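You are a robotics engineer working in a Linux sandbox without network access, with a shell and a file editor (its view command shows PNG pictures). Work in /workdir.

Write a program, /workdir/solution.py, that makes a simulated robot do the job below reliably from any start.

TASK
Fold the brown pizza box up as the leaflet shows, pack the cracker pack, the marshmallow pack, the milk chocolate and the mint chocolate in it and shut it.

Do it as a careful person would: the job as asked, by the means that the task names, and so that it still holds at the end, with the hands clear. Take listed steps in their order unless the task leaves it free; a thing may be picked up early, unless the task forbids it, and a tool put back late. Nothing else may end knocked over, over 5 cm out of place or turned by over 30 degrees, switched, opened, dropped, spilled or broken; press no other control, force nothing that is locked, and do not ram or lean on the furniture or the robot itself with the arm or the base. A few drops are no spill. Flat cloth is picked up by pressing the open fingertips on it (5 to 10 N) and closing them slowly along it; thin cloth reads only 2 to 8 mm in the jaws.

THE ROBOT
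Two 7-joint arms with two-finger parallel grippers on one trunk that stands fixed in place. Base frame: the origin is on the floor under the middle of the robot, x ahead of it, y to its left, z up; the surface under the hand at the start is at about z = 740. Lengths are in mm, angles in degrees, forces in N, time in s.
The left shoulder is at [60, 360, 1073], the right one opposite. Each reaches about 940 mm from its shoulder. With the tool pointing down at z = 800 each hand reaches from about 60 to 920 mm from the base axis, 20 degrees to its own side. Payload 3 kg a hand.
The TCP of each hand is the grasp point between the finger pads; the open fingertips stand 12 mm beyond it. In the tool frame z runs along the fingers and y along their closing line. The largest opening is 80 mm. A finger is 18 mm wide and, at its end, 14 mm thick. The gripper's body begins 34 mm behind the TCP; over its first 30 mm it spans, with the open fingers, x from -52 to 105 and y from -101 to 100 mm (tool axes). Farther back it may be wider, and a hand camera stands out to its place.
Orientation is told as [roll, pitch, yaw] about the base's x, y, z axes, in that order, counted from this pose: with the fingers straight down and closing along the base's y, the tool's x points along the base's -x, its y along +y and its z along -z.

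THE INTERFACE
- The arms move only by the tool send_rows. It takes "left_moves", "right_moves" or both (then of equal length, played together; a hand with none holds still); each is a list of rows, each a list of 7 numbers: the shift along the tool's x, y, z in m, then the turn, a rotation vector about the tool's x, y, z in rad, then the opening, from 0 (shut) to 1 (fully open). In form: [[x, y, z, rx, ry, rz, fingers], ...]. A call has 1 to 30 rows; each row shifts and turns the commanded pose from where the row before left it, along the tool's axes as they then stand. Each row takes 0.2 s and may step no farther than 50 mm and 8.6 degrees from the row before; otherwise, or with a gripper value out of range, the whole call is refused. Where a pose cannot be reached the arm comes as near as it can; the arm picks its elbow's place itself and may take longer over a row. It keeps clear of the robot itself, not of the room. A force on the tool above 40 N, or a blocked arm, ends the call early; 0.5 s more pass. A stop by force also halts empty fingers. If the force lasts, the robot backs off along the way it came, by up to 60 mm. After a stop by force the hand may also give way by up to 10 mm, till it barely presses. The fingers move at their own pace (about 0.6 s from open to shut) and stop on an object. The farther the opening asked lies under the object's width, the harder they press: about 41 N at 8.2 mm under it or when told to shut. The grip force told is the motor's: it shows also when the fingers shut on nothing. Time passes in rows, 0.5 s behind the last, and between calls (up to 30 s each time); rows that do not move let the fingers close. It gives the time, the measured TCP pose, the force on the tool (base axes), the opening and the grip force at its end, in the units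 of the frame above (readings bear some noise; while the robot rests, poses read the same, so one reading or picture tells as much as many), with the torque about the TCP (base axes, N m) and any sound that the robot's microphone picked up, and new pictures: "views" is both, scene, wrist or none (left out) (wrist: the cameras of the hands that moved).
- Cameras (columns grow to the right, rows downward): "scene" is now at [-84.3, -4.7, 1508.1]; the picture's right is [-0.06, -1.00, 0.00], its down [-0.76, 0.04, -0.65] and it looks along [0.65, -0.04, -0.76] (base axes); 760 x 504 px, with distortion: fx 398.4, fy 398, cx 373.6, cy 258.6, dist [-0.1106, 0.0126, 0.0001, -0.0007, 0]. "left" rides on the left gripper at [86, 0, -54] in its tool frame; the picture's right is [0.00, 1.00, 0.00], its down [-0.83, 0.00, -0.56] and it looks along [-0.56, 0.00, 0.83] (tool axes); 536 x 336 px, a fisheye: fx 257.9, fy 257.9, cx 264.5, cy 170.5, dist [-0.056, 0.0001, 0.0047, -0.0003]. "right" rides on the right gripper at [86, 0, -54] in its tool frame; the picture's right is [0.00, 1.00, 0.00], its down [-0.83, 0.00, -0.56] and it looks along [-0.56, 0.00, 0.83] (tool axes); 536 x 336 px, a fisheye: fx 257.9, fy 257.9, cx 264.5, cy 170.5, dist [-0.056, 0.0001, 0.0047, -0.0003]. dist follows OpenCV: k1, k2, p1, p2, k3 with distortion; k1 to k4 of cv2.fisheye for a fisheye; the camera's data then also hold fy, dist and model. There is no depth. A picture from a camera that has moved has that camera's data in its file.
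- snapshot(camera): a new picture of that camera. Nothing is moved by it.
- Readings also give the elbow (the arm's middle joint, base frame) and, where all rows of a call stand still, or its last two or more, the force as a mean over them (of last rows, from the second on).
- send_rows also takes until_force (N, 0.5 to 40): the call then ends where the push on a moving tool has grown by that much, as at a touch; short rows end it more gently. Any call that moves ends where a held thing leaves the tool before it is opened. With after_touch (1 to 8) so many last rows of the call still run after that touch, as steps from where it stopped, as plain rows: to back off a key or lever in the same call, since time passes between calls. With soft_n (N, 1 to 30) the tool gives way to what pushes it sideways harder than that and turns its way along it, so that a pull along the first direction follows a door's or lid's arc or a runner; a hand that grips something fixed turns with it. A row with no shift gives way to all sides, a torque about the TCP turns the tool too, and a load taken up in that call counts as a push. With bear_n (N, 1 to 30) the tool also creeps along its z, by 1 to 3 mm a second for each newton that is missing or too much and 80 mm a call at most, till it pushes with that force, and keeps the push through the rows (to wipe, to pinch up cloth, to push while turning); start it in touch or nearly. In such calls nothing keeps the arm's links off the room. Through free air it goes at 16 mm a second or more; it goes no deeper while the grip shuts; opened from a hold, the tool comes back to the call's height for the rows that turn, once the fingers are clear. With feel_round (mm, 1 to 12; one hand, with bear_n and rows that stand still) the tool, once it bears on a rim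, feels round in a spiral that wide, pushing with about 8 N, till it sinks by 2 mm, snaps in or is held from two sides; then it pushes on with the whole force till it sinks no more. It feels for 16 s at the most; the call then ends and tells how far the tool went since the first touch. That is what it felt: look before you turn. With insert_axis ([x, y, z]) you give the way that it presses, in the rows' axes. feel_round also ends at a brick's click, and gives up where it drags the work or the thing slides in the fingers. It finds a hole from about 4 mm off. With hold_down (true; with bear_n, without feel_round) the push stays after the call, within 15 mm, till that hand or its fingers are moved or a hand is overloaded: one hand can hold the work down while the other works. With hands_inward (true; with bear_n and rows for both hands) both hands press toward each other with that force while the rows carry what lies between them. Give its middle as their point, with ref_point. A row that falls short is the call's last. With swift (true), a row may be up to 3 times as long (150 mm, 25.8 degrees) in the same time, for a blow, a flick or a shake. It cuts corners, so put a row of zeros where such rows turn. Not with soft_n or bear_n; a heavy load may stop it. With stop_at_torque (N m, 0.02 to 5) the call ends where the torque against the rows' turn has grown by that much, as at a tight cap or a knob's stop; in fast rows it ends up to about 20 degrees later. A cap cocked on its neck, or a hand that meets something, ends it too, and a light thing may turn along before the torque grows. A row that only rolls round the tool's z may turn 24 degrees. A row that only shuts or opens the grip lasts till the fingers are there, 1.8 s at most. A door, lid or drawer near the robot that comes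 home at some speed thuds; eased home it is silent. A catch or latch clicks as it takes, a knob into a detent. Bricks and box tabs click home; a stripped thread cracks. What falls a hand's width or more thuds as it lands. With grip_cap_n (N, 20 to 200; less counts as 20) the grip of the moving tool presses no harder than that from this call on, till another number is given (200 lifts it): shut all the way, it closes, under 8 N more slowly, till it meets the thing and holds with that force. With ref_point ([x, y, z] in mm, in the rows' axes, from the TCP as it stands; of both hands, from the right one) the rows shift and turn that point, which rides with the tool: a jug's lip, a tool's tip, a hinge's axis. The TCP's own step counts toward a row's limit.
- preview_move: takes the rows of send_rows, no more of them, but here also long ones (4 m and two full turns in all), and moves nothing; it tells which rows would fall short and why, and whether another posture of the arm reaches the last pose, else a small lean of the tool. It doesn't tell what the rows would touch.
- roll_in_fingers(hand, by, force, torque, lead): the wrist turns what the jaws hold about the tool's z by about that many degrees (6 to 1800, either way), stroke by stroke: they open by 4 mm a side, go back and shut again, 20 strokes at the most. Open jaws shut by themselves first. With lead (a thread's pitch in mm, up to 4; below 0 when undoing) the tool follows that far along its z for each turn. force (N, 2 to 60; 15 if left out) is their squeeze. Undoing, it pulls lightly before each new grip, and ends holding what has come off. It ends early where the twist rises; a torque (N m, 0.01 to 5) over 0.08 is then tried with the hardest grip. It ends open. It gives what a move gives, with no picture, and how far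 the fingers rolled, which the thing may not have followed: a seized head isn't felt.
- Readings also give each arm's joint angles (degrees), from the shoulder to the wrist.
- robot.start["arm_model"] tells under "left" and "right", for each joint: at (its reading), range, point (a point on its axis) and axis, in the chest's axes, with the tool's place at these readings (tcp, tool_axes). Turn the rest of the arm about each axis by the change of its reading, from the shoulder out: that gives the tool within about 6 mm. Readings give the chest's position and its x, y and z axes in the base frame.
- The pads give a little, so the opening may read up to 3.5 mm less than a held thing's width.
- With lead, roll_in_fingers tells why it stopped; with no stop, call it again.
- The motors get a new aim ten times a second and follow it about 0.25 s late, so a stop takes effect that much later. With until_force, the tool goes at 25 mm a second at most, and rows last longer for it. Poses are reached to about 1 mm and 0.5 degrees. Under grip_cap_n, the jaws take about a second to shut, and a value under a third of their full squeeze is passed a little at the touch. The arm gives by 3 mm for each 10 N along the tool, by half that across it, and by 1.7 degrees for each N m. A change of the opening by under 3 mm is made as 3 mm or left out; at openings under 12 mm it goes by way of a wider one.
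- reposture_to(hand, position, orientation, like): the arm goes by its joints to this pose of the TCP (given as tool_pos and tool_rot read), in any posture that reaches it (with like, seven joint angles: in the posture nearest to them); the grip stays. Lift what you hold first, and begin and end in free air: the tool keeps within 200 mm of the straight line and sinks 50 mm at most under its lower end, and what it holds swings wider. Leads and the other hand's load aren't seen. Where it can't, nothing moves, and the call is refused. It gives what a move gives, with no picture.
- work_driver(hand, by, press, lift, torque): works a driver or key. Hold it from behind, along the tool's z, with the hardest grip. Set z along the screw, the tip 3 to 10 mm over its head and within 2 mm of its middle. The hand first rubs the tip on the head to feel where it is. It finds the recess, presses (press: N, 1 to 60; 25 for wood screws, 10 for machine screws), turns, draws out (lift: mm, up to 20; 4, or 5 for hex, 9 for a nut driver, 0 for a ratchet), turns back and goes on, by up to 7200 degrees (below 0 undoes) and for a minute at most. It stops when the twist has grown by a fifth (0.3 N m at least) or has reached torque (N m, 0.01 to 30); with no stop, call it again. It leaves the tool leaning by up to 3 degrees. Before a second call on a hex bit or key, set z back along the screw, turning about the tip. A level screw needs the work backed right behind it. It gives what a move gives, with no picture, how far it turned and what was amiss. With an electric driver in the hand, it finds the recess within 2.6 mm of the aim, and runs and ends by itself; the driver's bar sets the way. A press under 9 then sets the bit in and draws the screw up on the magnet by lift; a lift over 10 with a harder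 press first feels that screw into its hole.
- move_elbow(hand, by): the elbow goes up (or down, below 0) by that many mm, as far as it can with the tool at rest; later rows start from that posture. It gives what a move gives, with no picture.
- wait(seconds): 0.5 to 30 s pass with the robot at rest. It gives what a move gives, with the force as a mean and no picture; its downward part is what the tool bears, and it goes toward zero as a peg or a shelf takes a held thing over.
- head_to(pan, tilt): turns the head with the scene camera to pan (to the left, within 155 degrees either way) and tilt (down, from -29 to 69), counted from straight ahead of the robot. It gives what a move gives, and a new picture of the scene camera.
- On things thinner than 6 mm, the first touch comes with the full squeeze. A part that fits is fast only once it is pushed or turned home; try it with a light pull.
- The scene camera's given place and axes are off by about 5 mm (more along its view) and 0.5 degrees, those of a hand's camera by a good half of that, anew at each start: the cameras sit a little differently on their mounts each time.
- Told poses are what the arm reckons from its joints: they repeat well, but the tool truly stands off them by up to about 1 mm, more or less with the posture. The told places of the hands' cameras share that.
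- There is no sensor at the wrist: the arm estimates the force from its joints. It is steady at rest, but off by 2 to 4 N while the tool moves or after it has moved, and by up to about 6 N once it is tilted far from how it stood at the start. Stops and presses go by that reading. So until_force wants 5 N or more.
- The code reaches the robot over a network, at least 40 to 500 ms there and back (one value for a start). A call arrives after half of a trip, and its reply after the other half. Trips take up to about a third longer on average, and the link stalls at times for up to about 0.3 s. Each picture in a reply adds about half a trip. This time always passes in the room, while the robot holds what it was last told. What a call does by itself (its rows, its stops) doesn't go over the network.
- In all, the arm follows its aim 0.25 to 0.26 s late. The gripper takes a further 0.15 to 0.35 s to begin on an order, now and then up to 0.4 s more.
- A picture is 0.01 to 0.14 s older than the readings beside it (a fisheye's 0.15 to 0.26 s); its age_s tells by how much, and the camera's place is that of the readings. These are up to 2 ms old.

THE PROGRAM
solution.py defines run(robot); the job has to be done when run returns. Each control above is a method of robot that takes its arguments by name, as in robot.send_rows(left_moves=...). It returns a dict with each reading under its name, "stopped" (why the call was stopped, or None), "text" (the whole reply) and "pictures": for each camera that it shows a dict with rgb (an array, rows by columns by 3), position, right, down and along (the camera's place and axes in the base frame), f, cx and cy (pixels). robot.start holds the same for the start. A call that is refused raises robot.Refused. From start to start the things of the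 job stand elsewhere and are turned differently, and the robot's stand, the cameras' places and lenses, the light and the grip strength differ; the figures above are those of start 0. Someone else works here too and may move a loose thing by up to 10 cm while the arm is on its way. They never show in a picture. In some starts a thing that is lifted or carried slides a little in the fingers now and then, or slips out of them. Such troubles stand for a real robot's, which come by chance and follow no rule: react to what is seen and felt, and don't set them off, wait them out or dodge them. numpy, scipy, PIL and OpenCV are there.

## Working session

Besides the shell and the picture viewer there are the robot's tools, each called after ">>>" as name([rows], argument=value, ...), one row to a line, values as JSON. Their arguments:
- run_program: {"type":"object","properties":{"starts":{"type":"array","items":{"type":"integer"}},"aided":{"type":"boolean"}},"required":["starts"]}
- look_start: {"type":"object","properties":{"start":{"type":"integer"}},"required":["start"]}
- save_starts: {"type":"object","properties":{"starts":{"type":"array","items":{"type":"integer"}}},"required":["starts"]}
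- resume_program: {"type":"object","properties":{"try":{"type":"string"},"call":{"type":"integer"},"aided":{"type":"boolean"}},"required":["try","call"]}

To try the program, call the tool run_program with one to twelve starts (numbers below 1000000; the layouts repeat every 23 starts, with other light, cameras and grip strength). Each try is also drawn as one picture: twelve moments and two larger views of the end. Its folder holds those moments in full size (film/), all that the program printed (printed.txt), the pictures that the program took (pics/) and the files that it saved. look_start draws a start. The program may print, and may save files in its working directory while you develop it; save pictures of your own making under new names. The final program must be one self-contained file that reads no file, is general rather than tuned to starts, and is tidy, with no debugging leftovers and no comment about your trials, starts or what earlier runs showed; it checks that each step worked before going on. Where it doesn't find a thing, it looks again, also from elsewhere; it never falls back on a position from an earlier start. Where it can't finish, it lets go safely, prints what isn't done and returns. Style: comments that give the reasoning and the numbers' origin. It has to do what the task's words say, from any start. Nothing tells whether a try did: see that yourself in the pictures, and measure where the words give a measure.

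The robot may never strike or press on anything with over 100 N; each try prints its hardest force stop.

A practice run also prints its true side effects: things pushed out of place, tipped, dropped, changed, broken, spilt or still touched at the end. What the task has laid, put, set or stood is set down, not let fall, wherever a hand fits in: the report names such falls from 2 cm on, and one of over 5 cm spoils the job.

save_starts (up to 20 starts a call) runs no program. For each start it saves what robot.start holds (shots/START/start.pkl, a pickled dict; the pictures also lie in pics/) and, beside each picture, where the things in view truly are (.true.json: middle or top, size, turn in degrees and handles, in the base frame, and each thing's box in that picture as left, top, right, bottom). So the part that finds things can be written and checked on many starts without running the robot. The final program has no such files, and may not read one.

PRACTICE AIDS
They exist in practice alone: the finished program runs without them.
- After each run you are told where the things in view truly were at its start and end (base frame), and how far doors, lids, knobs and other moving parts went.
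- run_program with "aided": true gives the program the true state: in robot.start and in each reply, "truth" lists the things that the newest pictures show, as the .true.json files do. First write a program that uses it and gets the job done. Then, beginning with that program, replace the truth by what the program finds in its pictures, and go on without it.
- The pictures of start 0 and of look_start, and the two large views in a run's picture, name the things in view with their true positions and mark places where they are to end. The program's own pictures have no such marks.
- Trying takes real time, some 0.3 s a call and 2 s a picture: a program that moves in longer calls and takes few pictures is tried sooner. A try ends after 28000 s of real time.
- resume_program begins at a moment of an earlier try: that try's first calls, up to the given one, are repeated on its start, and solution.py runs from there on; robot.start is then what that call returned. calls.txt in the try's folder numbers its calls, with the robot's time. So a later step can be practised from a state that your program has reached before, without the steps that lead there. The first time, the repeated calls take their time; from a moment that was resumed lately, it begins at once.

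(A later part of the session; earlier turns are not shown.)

View /tmp/m0.png

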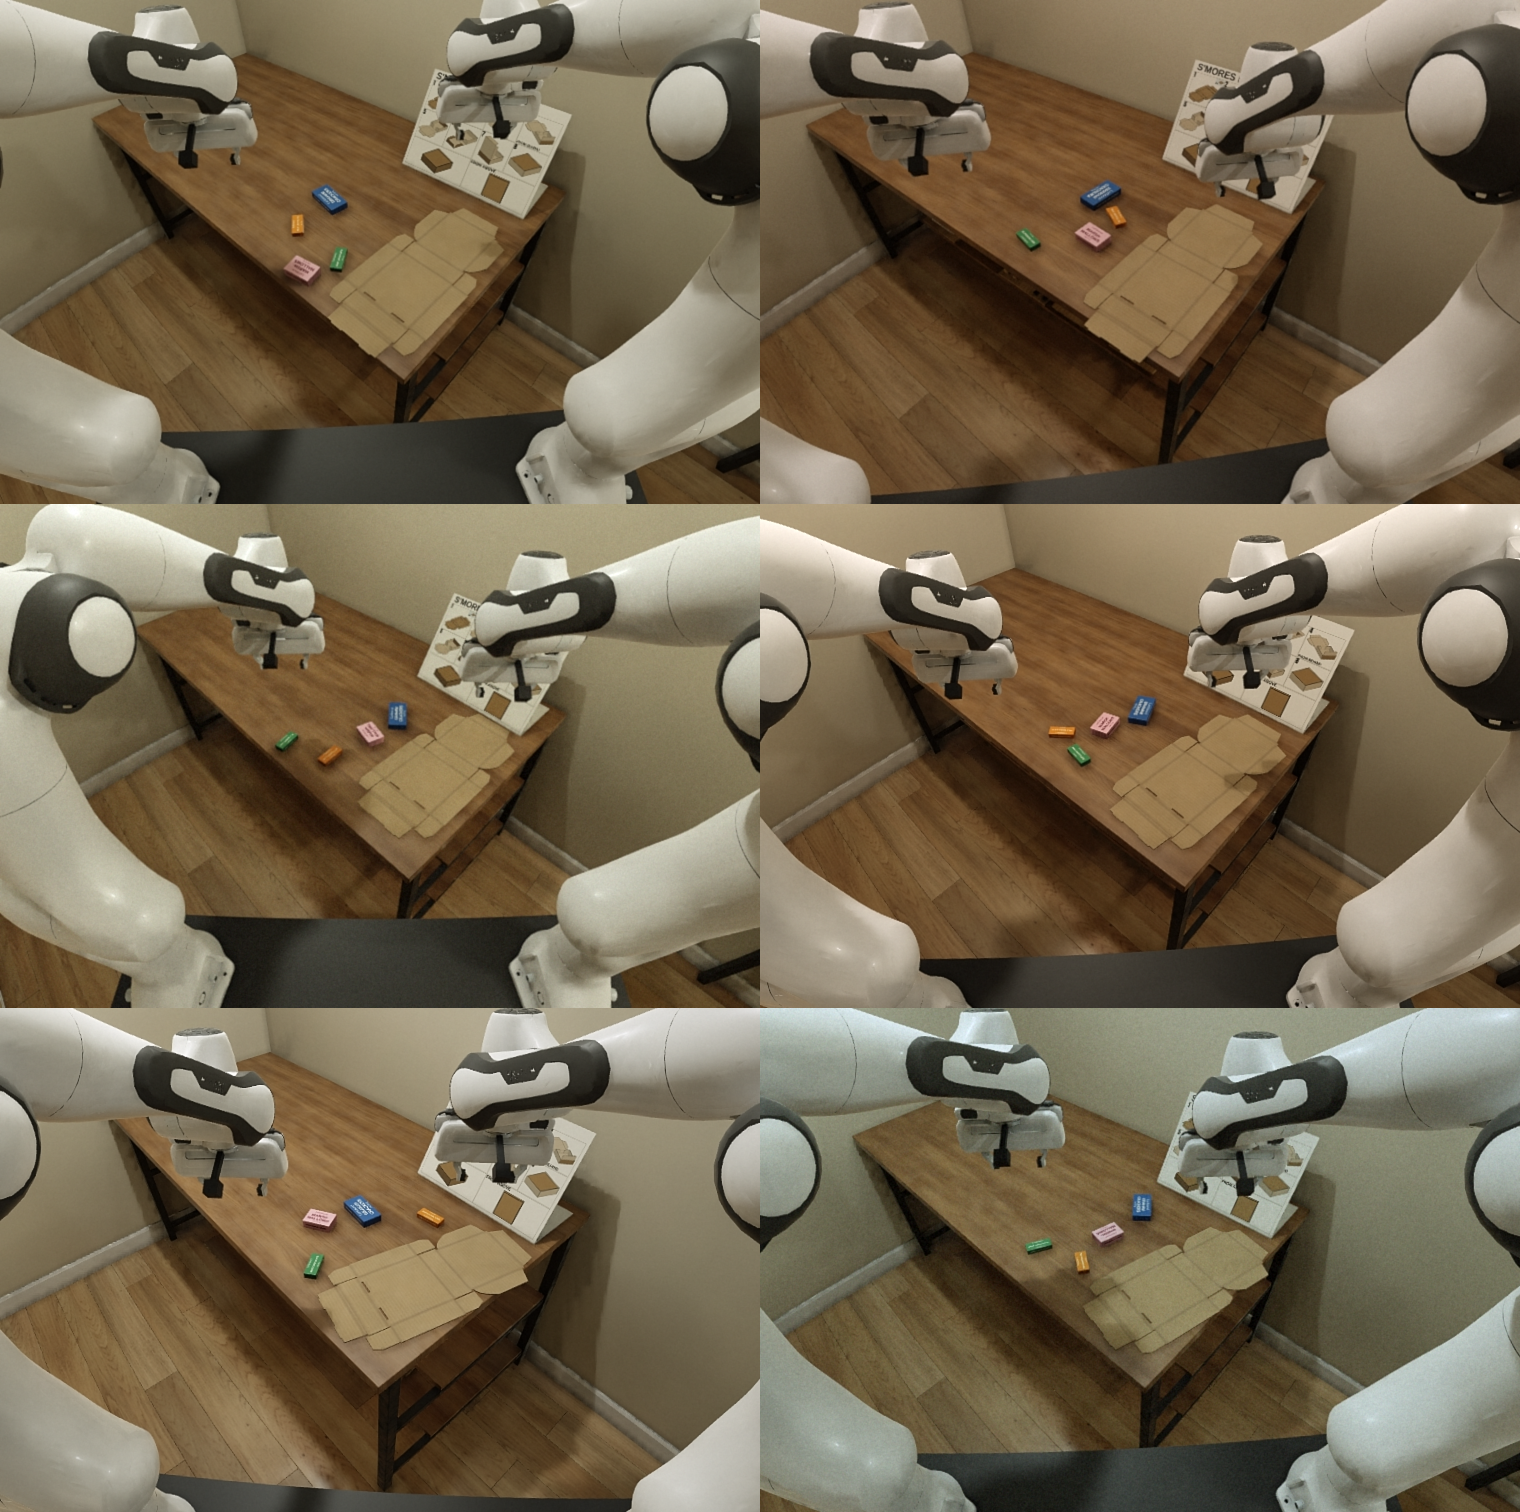

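View /tmp/m1.png

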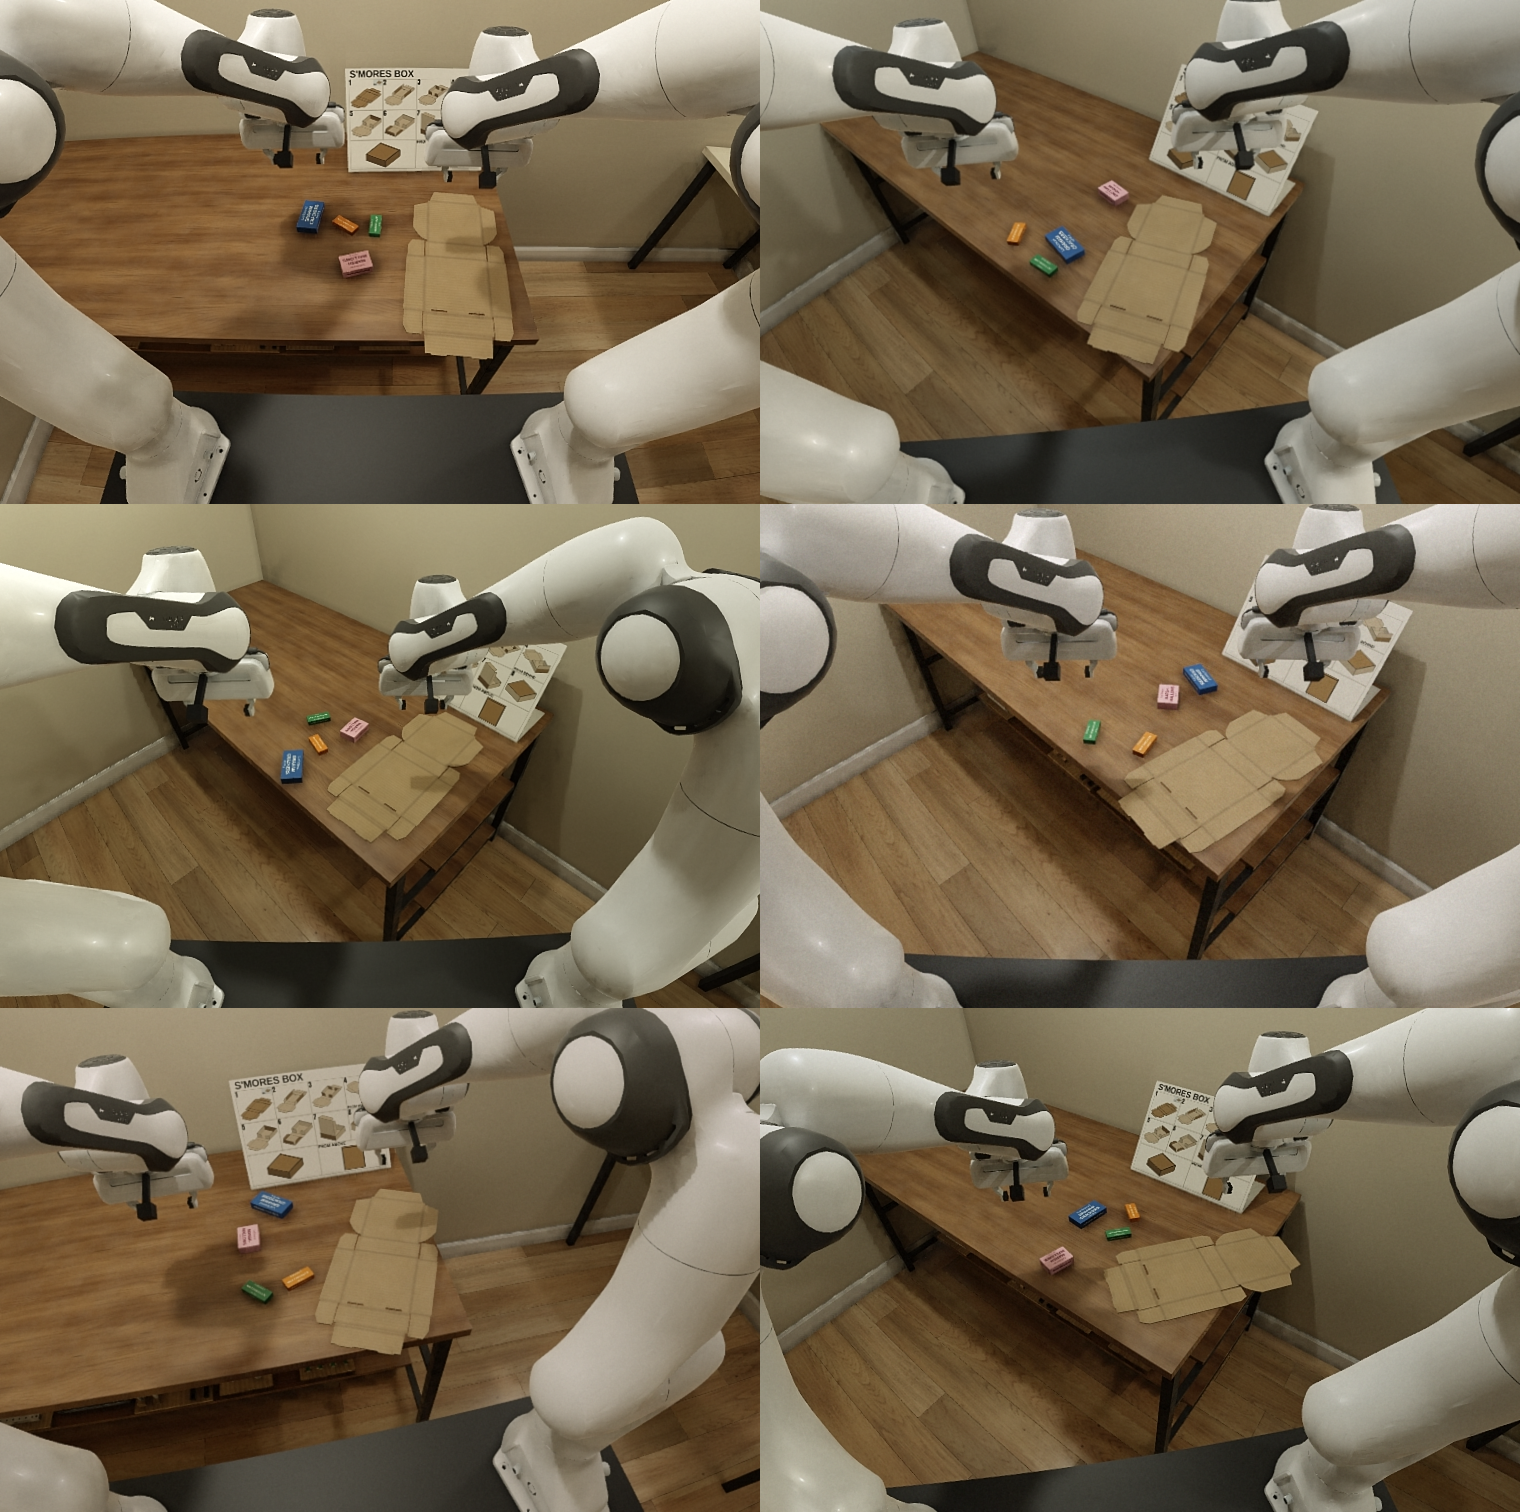

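View /tmp/m2.png

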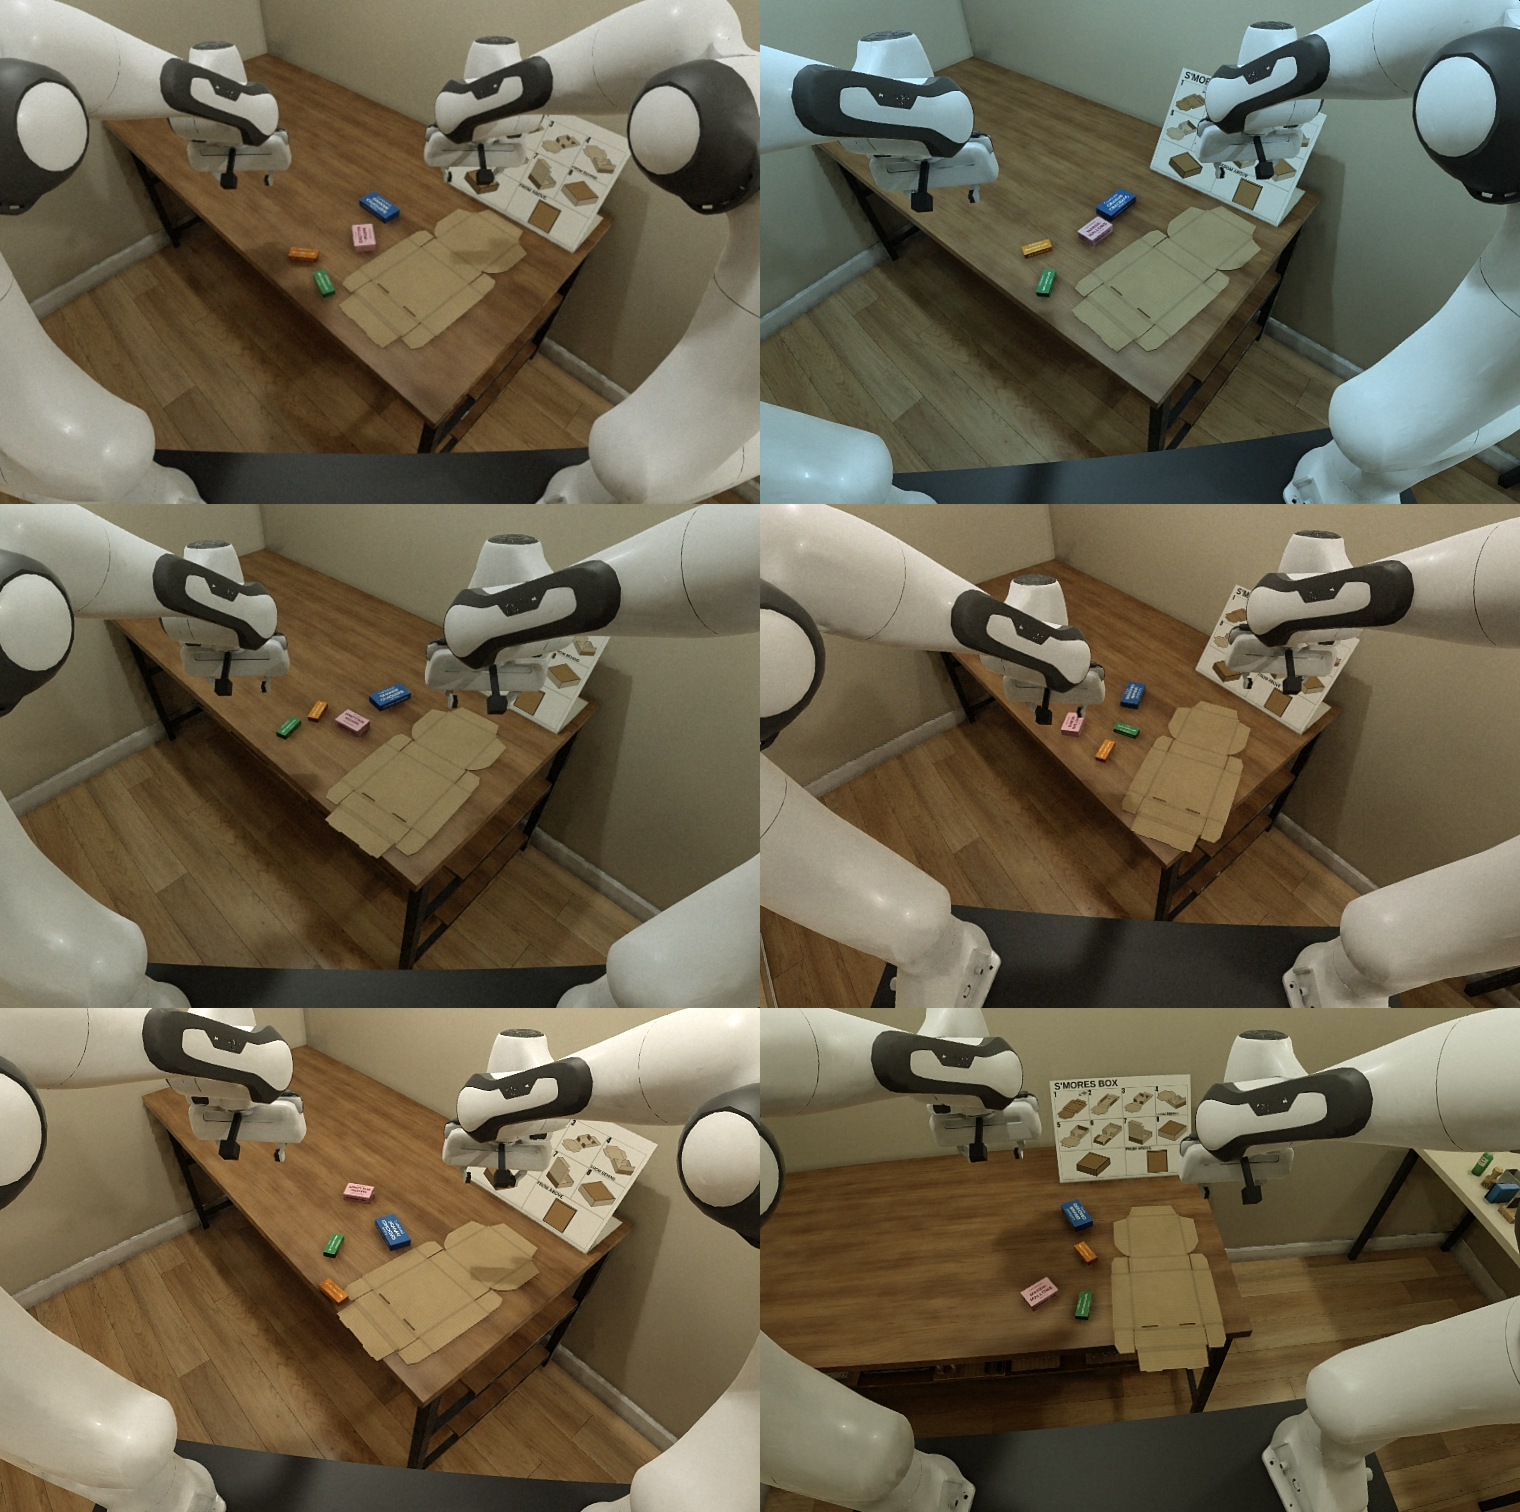

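View /tmp/m3.png

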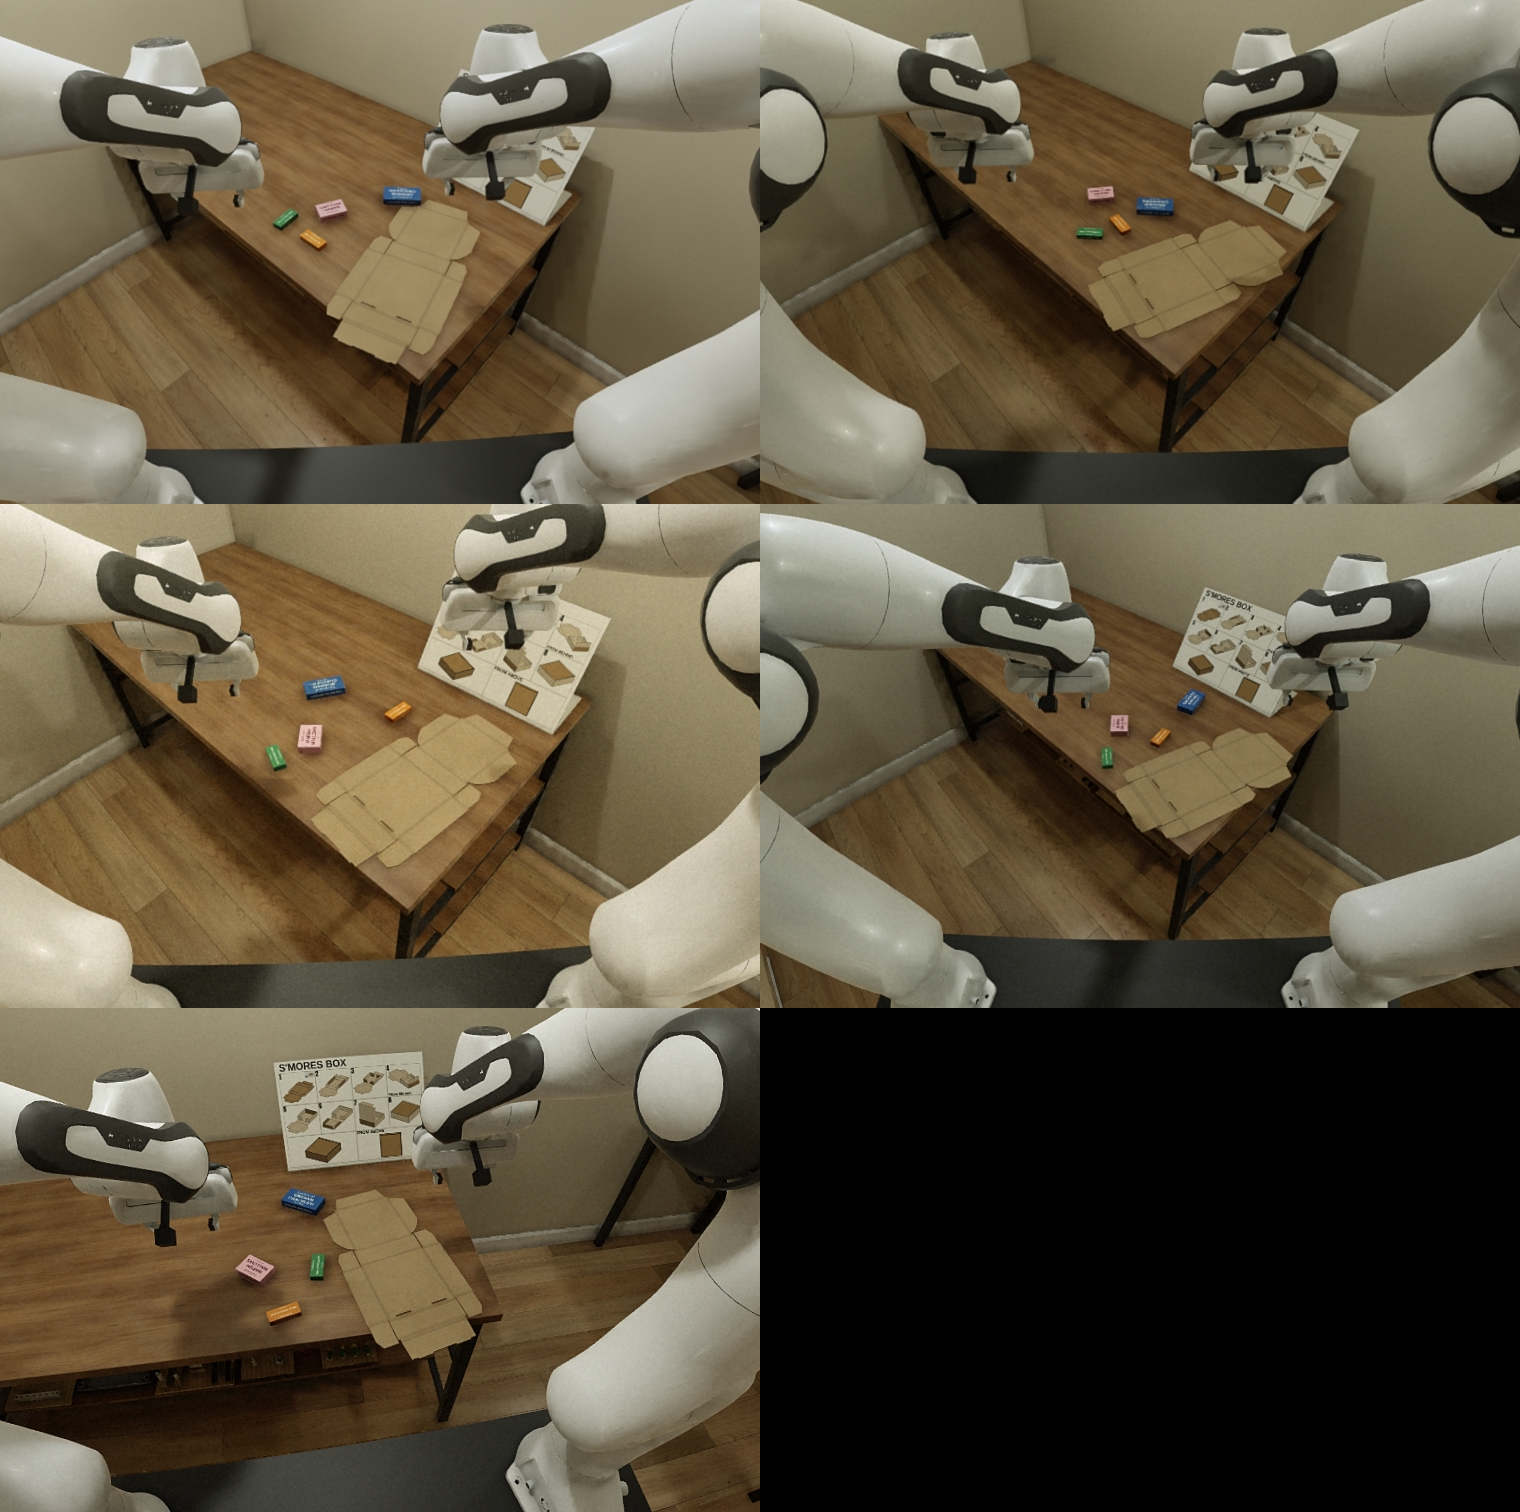

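```bash
mkdir -p /workdir/dev && cd /workdir/dev && cat > lib0.py <<'EOF'
import json, math, time
import numpy as np, cv2
from scipy.spatial.transform import Rotation as Rot
from PIL import Image
np.set_printoptions(precision=1, suppress=True, linewidth=160)
R0 = np.diag([-1.0, 1.0, -1.0])
def rot(axis, deg):
    a = np.asarray(axis, float)
    return Rot.from_rotvec(a / np.linalg.norm(a) * math.radians(deg)).as_matrix()
X, Y, Z = np.eye(3)
def rpy2R(r): return Rot.from_euler('xyz', r, degrees=True).as_matrix() @ R0
def R2rpy(R): return Rot.from_matrix(R @ R0.T).as_euler('xyz', degrees=True)
def V(*a): return np.array(a, float)
def unit(v): return np.asarray(v, float) / np.linalg.norm(v)
class Bot:
    def __init__(s, robot):
        s.r = robot; s.last = robot.start; s.p = {}; s.R = {}; s.g = {}
        s.truth = {}
        s.note(robot.start)
        for h in ('left', 'right'):
            s.sync(h); s.g[h] = min(1, s.last[h + '_opening'] / 80)
    def note(s, rep):
        for t in rep.get('truth', []) or []:
            s.truth[t['name'].replace('brown pizza box ', '')] = t
        if 'left_tool_pos' in rep: s.last = rep
        return rep
    def pos(s, h): return np.array(s.last[h + '_tool_pos'], float)
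    def ori(s, h): return rpy2R(s.last[h + '_tool_rot'])
    def force(s, h): return np.array(s.last[h + '_contact_force'], float)
    def sync(s, h): s.p[h] = s.pos(h); s.R[h] = s.ori(h)
    def line(s, h, p=None, R=None, g=None, step=40, turn=8, n=None, start=None):
        p0, Ra, g0 = start or (s.p[h], s.R[h], s.g[h])
        p = p0 if p is None else np.asarray(p, float); R = Ra if R is None else R; g = g0 if g is None else g
        rv = Rot.from_matrix(Ra.T @ R).as_rotvec()
        m = max(1, math.ceil(np.linalg.norm(p - p0) / step), math.ceil(math.degrees(np.linalg.norm(rv)) / turn), n or 1)
        return [(p0 + (p - p0) * k / m, Ra @ Rot.from_rotvec(rv * k / m).as_matrix(), g) for k in range(1, m + 1)]
    def rows(s, h, path):
        p, R = s.p[h], s.R[h]; out = []
        for q, Q, g in path:
            out.append([*map(float, R.T @ (q - p) / 1000), *map(float, Rot.from_matrix(R.T @ Q).as_rotvec()), float(np.clip(g, 0, 1))])
            p, R = q, Q
        return out
    def play(s, paths, **kw):
        n = max(len(v) for v in paths.values())
        paths = {h: list(v) + [v[-1]] * (n - len(v)) for h, v in paths.items()}
        views = kw.pop('views', None)
        for i in range(0, n, 30):
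            args = {h + '_moves': s.rows(h, v[i:i + 30]) for h, v in paths.items()}
            if views and i + 30 >= n: args['views'] = views
            rep = s.note(s.r.send_rows(**args, **kw))
            for h, v in paths.items():
                s.p[h], s.R[h], s.g[h] = v[i:i + 30][-1]
            if rep['stopped']:
                print('   STOP', rep['stopped'])
                for h in paths: s.sync(h)
                break
        return rep
    def go(s, h, p=None, R=None, g=None, step=40, turn=8, n=None, **kw):
        return s.play({h: s.line(h, p, R, g, step, turn, n)}, **kw)
    def snap(s, cam): return s.note(s.r.snapshot(camera=cam))['pictures'][cam]
CAM_P = V(86, 0, -54)
CAM_R = np.array([[0, 1, 0], [-0.8263, 0, -0.5632], [-0.5632, 0, 0.8263]]).T
def cam_pose(c, along, down):
    a = unit(along); d = unit(down - a * (a @ down)); r = np.cross(d, a)
    R = np.array([r, d, a]).T @ CAM_R.T
    u, _, vt = np.linalg.svd(R); R = u @ vt
    return c - R @ CAM_P, R
EOF
cat > e1.py <<'EOF'
def run(robot):
    b = Bot(robot)
    print(robot.start['truth'] if not isinstance(robot.start['truth'], list) else [t['name'] for t in robot.start['truth']])
    box = b.truth['brown pizza box']
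    c = np.array(box['centre']); B = rot(Z, box['yaw'])
    h = 'right'
    for y in (-130, 0, 130, 260):
      for x in (-50, 50):
        p, R = cam_pose(c + B @ V(x, y, 200), -Z, B @ Y)
        rep = b.go(h, p, R); b.r.wait(seconds=0.5); b.snap(h)
        print(p, b.pos(h), R2rpy(R), b.last[h + '_tool_rot'])
    print(rep['text'])
    print(b.truth.get('leaflet'))
    L = b.truth['leaflet']; lc = np.array(L['centre']); LB = rot(Z, L['yaw'])
    up = LB @ unit(V(0, 135, 265)); n = np.cross(LB @ X, up)
    b.go(h, b.p[h] + V(0, 0, 80))
    for (u, v, d) in [(0, 0, 260), (-140, 60, 160), (-50, 60, 160), (50, 60, 160), (140, 60, 160), (140, -20, 160), (50, -20, 160), (-50, -20, 160), (-140, -20, 160)]:
        p, R = cam_pose(lc + LB @ X * u + up * v + n * d, -n, up)
        rep = b.go(h, p, R); b.r.wait(seconds=0.5); b.snap(h)
        print(p, b.pos(h), R2rpy(R), b.last[h + '_tool_rot'])
    for k, v in b.truth.items(): print(k, v)
EOF
cat lib0.py e1.py > ../solution.py; python3 -c "
import json
for c in ['scene','left','right']:
  print([t for t in json.load(open(f'/workdir/shots/6/pics/000_{c}.true.json'))['things'] if t['name']=='leaflet'])"
```

```text
[]
[]
[]
```

>>> run_program(starts=[0], aided=true)

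```text
start 0: the program ran to its end; ended at 45 s after 52 calls; force stops 0; side effects: none; picture: runs/003_start0/film.png
truly, at the start (base frame, mm): brown pizza box middle [485.0, -107.0, 741.0], turned -136.0 degrees; cracker pack middle [808.0, 79.0, 751.0], turned 35.0 degrees; brown pizza box inside top [486.0, -109.0, 743.0], turned -136.0 degrees; marshmallow pack middle [543.0, 141.0, 752.0], turned 55.0 degrees; milk chocolate middle [708.0, 164.0, 748.0], turned 4.0 degrees; mint chocolate middle [578.0, 51.0, 748.0], turned -13.0 degrees; brown pizza box lid middle [631.0, -260.0, 741.0], turned to 0.0 degrees (shut 90.0, open 0.0); brown pizza box right lid wing middle [566.0, -327.0, 741.0], turned to 0.0 degrees (shut 90.0, open 0.0); brown pizza box lid flap middle [699.0, -331.0, 741.0], turned to 0.0 degrees (shut 90.0, open 0.0); brown pizza box left lid wing middle [700.0, -198.0, 741.0], turned to 0.0 degrees (shut 90.0, open 0.0); brown pizza box back wall middle [560.0, -186.0, 741.0], turned to -0.0 degrees (shut 90.0, open 0.0); brown pizza box right back ear middle [485.0, -256.0, 741.0], turned to 0.0 degrees (shut 90.0, open 0.0); brown pizza box left back ear middle [634.0, -114.0, 741.0], turned to 0.0 degrees (shut 90.0, open 0.0); leaflet middle [912.0, -374.0, 873.0], turned -132.0 degrees; brown pizza box right side middle [410.0, -179.0, 741.0], turned to 0.0 degrees (shut 90.0, open 0.0); brown pizza box left side middle [559.0, -36.0, 741.0], turned to 0.0 degrees (shut 90.0, open 0.0)
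truly, at the end (base frame, mm): brown pizza box middle [485.0, -107.0, 741.0], turned -136.0 degrees; cracker pack middle [808.0, 79.0, 751.0], turned 35.0 degrees; brown pizza box inside top [486.0, -109.0, 743.0], turned -136.0 degrees; marshmallow pack middle [543.0, 141.0, 752.0], turned 55.0 degrees; milk chocolate middle [708.0, 164.0, 748.0], turned 4.0 degrees; mint chocolate middle [578.0, 51.0, 748.0], turned -13.0 degrees; leaflet middle [912.0, -374.0, 873.0], turned -132.0 degrees; brown pizza box left lid wing middle [700.0, -198.0, 741.0], turned to 0.0 degrees (shut 90.0, open 0.0); brown pizza box lid flap middle [699.0, -331.0, 741.0], turned to 0.0 degrees (shut 90.0, open 0.0); brown pizza box lid middle [631.0, -260.0, 741.0], turned to 0.0 degrees (shut 90.0, open 0.0); brown pizza box left back ear middle [634.0, -114.0, 741.0], turned to 0.0 degrees (shut 90.0, open 0.0); brown pizza box right lid wing middle [566.0, -327.0, 741.0], turned to 0.0 degrees (shut 90.0, open 0.0); brown pizza box back wall middle [560.0, -186.0, 741.0], turned to -0.0 degrees (shut 90.0, open 0.0); brown pizza box left front ear middle [483.0, 43.0, 741.0], turned to -0.0 degrees (shut 90.0, open 0.0); brown pizza box left side middle [559.0, -36.0, 741.0], turned to 0.0 degrees (shut 90.0, open 0.0); brown pizza box right back ear middle [485.0, -256.0, 741.0], turned to 0.0 degrees (shut 90.0, open 0.0)
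truly, parts that move: brown pizza box lid turns from 90 (shut) to 0 (open) degrees: 0 at the start, 0 to 0 on the way, 0 at the end; brown pizza box right lid wing turns from 90 (shut) to 0 (open) degrees: 0 at the start, 0 to 0 on the way, 0 at the end; brown pizza box lid flap turns from 90 (shut) to 0 (open) degrees: 0 at the start, 0 to 0 on the way, 0 at the end; brown pizza box left lid wing turns from 90 (shut) to 0 (open) degrees: 0 at the start, 0 to 0 on the way, 0 at the end; brown pizza box back wall turns from 90 (shut) to 0 (open) degrees: -0 at the start, -0 to -0 on the way, -0 at the end; brown pizza box right back ear turns from 90 (shut) to 0 (open) degrees: 0 at the start, 0 to 0 on the way, 0 at the end; brown pizza box left back ear turns from 90 (shut) to 0 (open) degrees: 0 at the start, 0 to 0 on the way, 0 at the end; brown pizza box right side turns from 90 (shut) to 0 (open) degrees: 0 at the start, 0 to 0 on the way, 0 at the end
les': [[717.0, -197.0, 741.0]], 'moves': 'turns', 'axis': [0.69, -0.72, 0.0], 'pivot': [685.0, -209.0, 741.0], 'now': 0.0, 'shut_open': [90.0, 0.0]}
back wall {'name': 'brown pizza box back wall', 'centre': [560.0, -186.0, 741.0], 'moves': 'turns', 'axis': [-0.72, -0.69, 0.0], 'pivot': [543.0, -168.0, 741.0], 'now': -0.0, 'shut_open': [90.0, 0.0]}
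right back ear {'name': 'brown pizza box right back ear', 'centre': [485.0, -256.0, 741.0], 'handles': [[502.0, -268.0, 741.0]], 'moves': 'turns', 'axis': [-0.72, -0.69, 0.0], 'pivot': [466.0, -237.0, 741.0], 'now': 0.0, 'shut_open': [90.0, 0.0]}
left back ear {'name': 'brown pizza box left back ear', 'centre': [634.0, -114.0, 741.0], 'handles': [[641.0, -136.0, 741.0]], 'moves': 'turns', 'axis': [-0.72, -0.69, 0.0], 'pivot': [615.0, -94.0, 741.0], 'now': 0.0, 'shut_open': [90.0, 0.0]}
leaflet {'name': 'leaflet', 'centre': [912.0, -374.0, 873.0], 'size': [420.0, 193.0, 265.0], 'yaw': -132.0, 'tilt': 0, 'foot_top_z': [740.0, 1005.0]}
right side {'name': 'brown pizza box right side', 'centre': [410.0, -179.0, 741.0], 'moves': 'turns', 'axis': [-0.69, 0.72, 0.0], 'pivot': [428.0, -162.0, 741.0], 'now': 0.0, 'shut_open': [90.0, 0.0]}
left side {'name': 'brown pizza box left side', 'centre': [559.0, -36.0, 741.0], 'moves': 'turns', 'axis': [0.69, -0.72, 0.0], 'pivot': [542.0, -53.0, 741.0], 'now': 0.0, 'shut_open': [90.0, 0.0]}
front wall {'name': 'brown pizza box front wall', 'centre': [410.0, -29.0, 741.0], 'moves': 'turns', 'axis': [0.72, 0.69, 0.0], 'pivot': [427.0, -47.0, 741.0], 'now': -0.0, 'shut_open': [90.0, 0.0]}
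left front ear {'name': 'brown pizza box left front ear', 'centre': [483.0, 43.0, 741.0], 'handles': [[460.0, 53.0, 741.0]], 'moves': 'turns', 'axis': [0.72, 0.69, 0.0], 'pivot': [504.0, 23.0, 741.0], 'now': -0.0, 'shut_open': [90.0, 0.0]}
wall top {'name': 'brown pizza box wall top', 'centre': [391.0, -9.0, 741.0], 'moves': 'turns', 'axis': [0.72, 0.69, 0.0], 'pivot': [393.0, -12.0, 741.0], 'now': -0.0, 'shut_open': [90.0, 0.0]}
inner wall {'name': 'brown pizza box inner wall', 'centre': [372.0, 10.0, 741.0], 'handles': [[362.0, 21.0, 741.0]], 'moves': 'turns', 'axis': [0.72, 0.69, 0.0], 'pivot': [389.0, -7.0, 741.0], 'now': -0.0, 'shut_open': [90.0, 0.0]}
right front ear {'name': 'brown pizza box right front ear', 'centre': [334.0, -99.0, 741.0], 'handles': [[322.0, -80.0, 741.0]], 'moves': 'turns', 'axis': [0.72, 0.69, 0.0], 'pivot': [354.0, -121.0, 741.0], 'now': -0.0, 'shut_open': [90.0, 0.0]}
```

```bash
cd /workdir/runs/003_start0 && ls . pics film && head -c 5000 printed.txt; head -20 calls.txt
```

```text
.:
calls.txt
film
film.png
pics
printed.txt
solution.py

film:
00_0s.png
01_6s.png
02_11s.png
03_11s.png
04_16s.png
05_21s.png
06_28s.png
07_34s.png
08_39s.png
09_39s.png
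10_45s.png
11_45s.png

pics:
000_left.json
000_left.png
000_right.json
000_right.png
000_scene.json
000_scene.png
003_right.json
003_right.png
007_right.json
007_right.png
010_right.json
010_right.png
014_right.json
014_right.png
017_right.json
017_right.png
021_right.json
021_right.png
024_right.json
024_right.png
028_right.json
028_right.png
032_right.json
032_right.png
036_right.json
036_right.png
039_right.json
039_right.png
043_right.json
043_right.png
046_right.json
046_right.png
049_right.json
049_right.png
053_right.json
053_right.png
056_right.json
056_right.png
060_right.json
060_right.png
['brown pizza box', 'cracker pack', 'brown pizza box inside', 'marshmallow pack', 'milk chocolate', 'mint chocolate', 'brown pizza box lid', 'brown pizza box right lid wing', 'brown pizza box lid flap', 'brown pizza box left lid wing', 'brown pizza box back wall', 'brown pizza box right back ear', 'brown pizza box left back ear', 'leaflet', 'brown pizza box right side', 'brown pizza box left side']
[458.9  -8.  847.9] [459.1  -7.  847.5] [  0.   34.3 -46. ] [-0.1, 34.2, -46.1]
[387.  -77.5 847.9] [387.2 -77.5 847.9] [  0.   34.3 -46. ] [0.4, 34.2, -45.8]
[ 549.2 -101.5  847.9] [ 550.1 -101.3  847.9] [  0.   34.3 -46. ] [-0.1, 34.2, -45.9]
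[ 477.3 -171.   847.9] [ 476.9 -170.2  848. ] [  0.   34.3 -46. ] [0.3, 34.1, -45.8]
[ 639.5 -195.   847.9] [ 640.2 -194.6  847.5] [  0.   34.3 -46. ] [-0.1, 34.2, -45.8]
[ 567.6 -264.5  847.9] [ 567.5 -263.6  847.3] [  0.   34.3 -46. ] [0.3, 34.1, -45.8]
[ 729.8 -288.5  847.9] [ 730.  -288.3  847.3] [  0.   34.3 -46. ] [-0.1, 34.2, -45.8]
[ 657.9 -358.   847.9] [ 657.7 -357.2  847.4] [  0.   34.3 -46. ] [0.3, 34.1, -45.8]
time_s: 20.2
left_tool_pos: [587.4, 282.9, 1059.2]
left_tool_rot: [0.0, 0.0, 0.0]
left_contact_force: [1.9, 2.6, 0.9]
left_moment: [-0.29, 0.3, 0.0]
left_opening: 79.9
left_grip_force: 0.0
left_joint angles: [5.8, -1.8, 2.5, 122.5, 0.1, 59.3, 8.3]
left_elbow: [132.1, 348.9, 1391.1]
right_tool_pos: [657.7, -357.2, 847.4]
right_tool_rot: [0.3, 34.1, -45.8]
right_contact_force: [0.1, 0.0, -1.2]
right_moment: [0.37, 0.31, 0.34]
right_opening: 79.9
right_grip_force: 0.1
right_joint angles: [-6.3, 40.4, 0.2, 92.1, 21.8, 75.9, 29.0]
right_elbow: [326.1, -388.9, 1260.0]
right joints allow a turn about the tool's z of: [100.0, -280.0]
chest position: [0.1, -0.0, 1072.9]
chest axes: [[1.0, 0.0, -0.0001], [0.0, 1.0, -0.0001], [0.0001, 0.0001, 1.0]]
head pan, tilt: [-3.4, 49.5]
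{'name': 'leaflet', 'centre': [912.0, -374.0, 873.0], 'size': [420.0, 193.0, 265.0], 'yaw': -132.0, 'tilt': 0, 'foot_top_z': [740.0, 1005.0]}
[ 815.2 -286.8  985. ] [ 815.1 -286.2  984.7] [ -0.  -28.7 -42. ] [0.1, -28.7, -42.0]
[ 995.3 -260.6  993.1] [ 918.3 -271.8  987.9] [ -0.  -28.7 -42. ] [0.0, -28.6, -42.1]
[ 935.1 -327.5  993.1] [ 857.9 -337.9  988.5] [ -0.  -28.7 -42. ] [0.1, -28.8, -42.1]
[ 868.2 -401.8  993.1] [ 790.6 -411.8  987.6] [ -0.  -28.7 -42. ] [0.1, -28.8, -42.1]
[ 807.9 -468.7  993.1] [ 731.2 -479.5  989. ] [ -0.  -28.7 -42. ] [0.1, -28.8, -42.1]
[ 781.  -444.4  921.8] [ 703.9 -455.3  917.4] [ -0.  -28.7 -42. ] [0.0, -28.8, -42.2]
[ 841.2 -377.5  921.8] [ 765.  -388.2  917.2] [ -0.  -28.7 -42. ] [-0.2, -28.6, -42.2]
[ 908.1 -303.2  921.8] [ 831.3 -314.   916.8] [ -0.  -28.7 -42. ] [-0.2, -28.6, -42.2]
[ 968.3 -236.3  921.8] [ 891.7 -247.3  917.8] [ -0.  -28.7 -42. ] [-0.2, -28.6, -42.2]
brown pizza box {'name': 'brown pizza box', 'centre': [485.0, -107.0, 741.0], 'size': [158.0, 168.0, 3.0], 'yaw': -136.0, 'tilt': 0, 'foot_top_z': [740.0, 743.0]}
cracker pack {'name': 'cracker pack', 'centre': [808.0, 79.0, 751.0], 'size': [105.0, 55.0, 22.0], 'yaw': 35.0, 'tilt': 0, 'foot_top_z': [740.0, 762.0]}
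inside {'name': 'brown pizza box inside', 'top': [486.0, -109.0, 743.0], 'size': [131.0, 131.0], 'yaw': -136.0}
marshmallow pack {'name': 'marshmallow pack', 'centre': [543.0, 141.0, 752.0], 'size': [75.0, 52.0, 24.0], 'yaw': 55.0, 'tilt': 0, 'foot_top_z': [740.0, 764.0]}
milk chocolate {'name': 'milk chocolate', 'centre': [708.0, 164.0, 748.0], 'size': [70.0, 30.0, 16.0], 'yaw': 4.0, 'tilt': 0, 'foot_top_z': [740.0, 756.0]}
mint chocolate {'name': 'mint chocolate', 'centre': [578.0, 51.0, 748.0], 'size': [70.0, 30.0, 16.0], 'yaw': -13.0, 'tilt': 0, 'foot_top_z': [740.0, 756.0]}
lid {'name': 'brown pizza box lid', 'centre': [631.0, -260.0, 741.0], 'moves': 'turns', 'axis': [-0.72, -0.69, 0.0], 'pivot': [576.0, -203.0, 741.0], 'now': 0.0, 'shut_open': [90.0, 0.0]}
right lid wing {'name': 'brown pizza box right lid wing', 'centre': [566.0, -327.0, 741.0], 'handles': [[564.0, -344.0, 741.0]], 'moves': 'turns', 'axis': [-0.69, 0.72, 0.0], 'pivot': [577.0, -312.0, 741.0], 'now': 0.0, 'shut_open': [90.0, 0.0]}
lid flap {'name': 'brown pizza box lid flap', 'centre': [699.0, -331.0, 741.0], 'handles': [[707.0, -340.0, 741.0]], 'moves': 'turns', 'axis': [-0.72, -0.69, 0.0], 'pivot': [685.0, -317.0, 741.0], 'now': 0.0, 'shut_open': [90.0, 0.0]}
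left lid wing {'name': 'brown pizza box left lid wing', 'centre': [700.0, -198.0, 741.0], 'handles': [[717.0, -197.0, 741.0]], 'moves': 'turns', 'axis': [0.69, -0.72, 0.0], 'pivot': [685.0, -209.0, 741.0], 'now': 0.0, 'shut_open': [90.0, 0.0]}
back wall {'name': 'brown pizza box back wall', 'centre': [560.0, -186.0, 741.0], 'moves': 'turns', 'axis': [-0.72, -0.69, 0.0], 'pivot': [543.0, -168.0, 741.0], 'now': -0.0, 'shut_open': [90.0, 0.0]}
right back ear {'name': 'brown pizza box right back ear', 'centre': [485.0, -256.0, 741.0], 'handles': [[502.0, -268.0, 741.0]], 'moves': 'turns', 'axis': [-0.72, -0.69, 0.0], 'pivot': [466.0, -237.0, 741.0], 'now'1 2.6 s send_rows
2 3.6 s wait
3 3.7 s snapshot
4 4.9 s send_rows
5 6.0 s wait
6 6.0 s snapshot
7 7.6 s send_rows
8 8.7 s wait
9 8.8 s snapshot
10 10.0 s send_rows
11 11.0 s wait
12 11.1 s snapshot
13 12.7 s send_rows
14 13.8 s wait
15 13.9 s snapshot
16 15.1 s send_rows
17 16.1 s wait
18 16.2 s snapshot
19 17.8 s send_rows
20 18.9 s wait
```

```bash
cd /workdir/runs/003_start0/pics && python3 -c "
import cv2,numpy as np
def L(n): return cv2.resize(cv2.imread(f'{n:03d}_right.png')[::-1,::-1],None,fx=1.7,fy=1.7,interpolation=cv2.INTER_CUBIC)
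cv2.imwrite('/tmp/a.png',np.vstack([np.hstack([L(36),L(43)]),np.hstack([L(60),L(53)])]))
"
```

```text
(no output)
```

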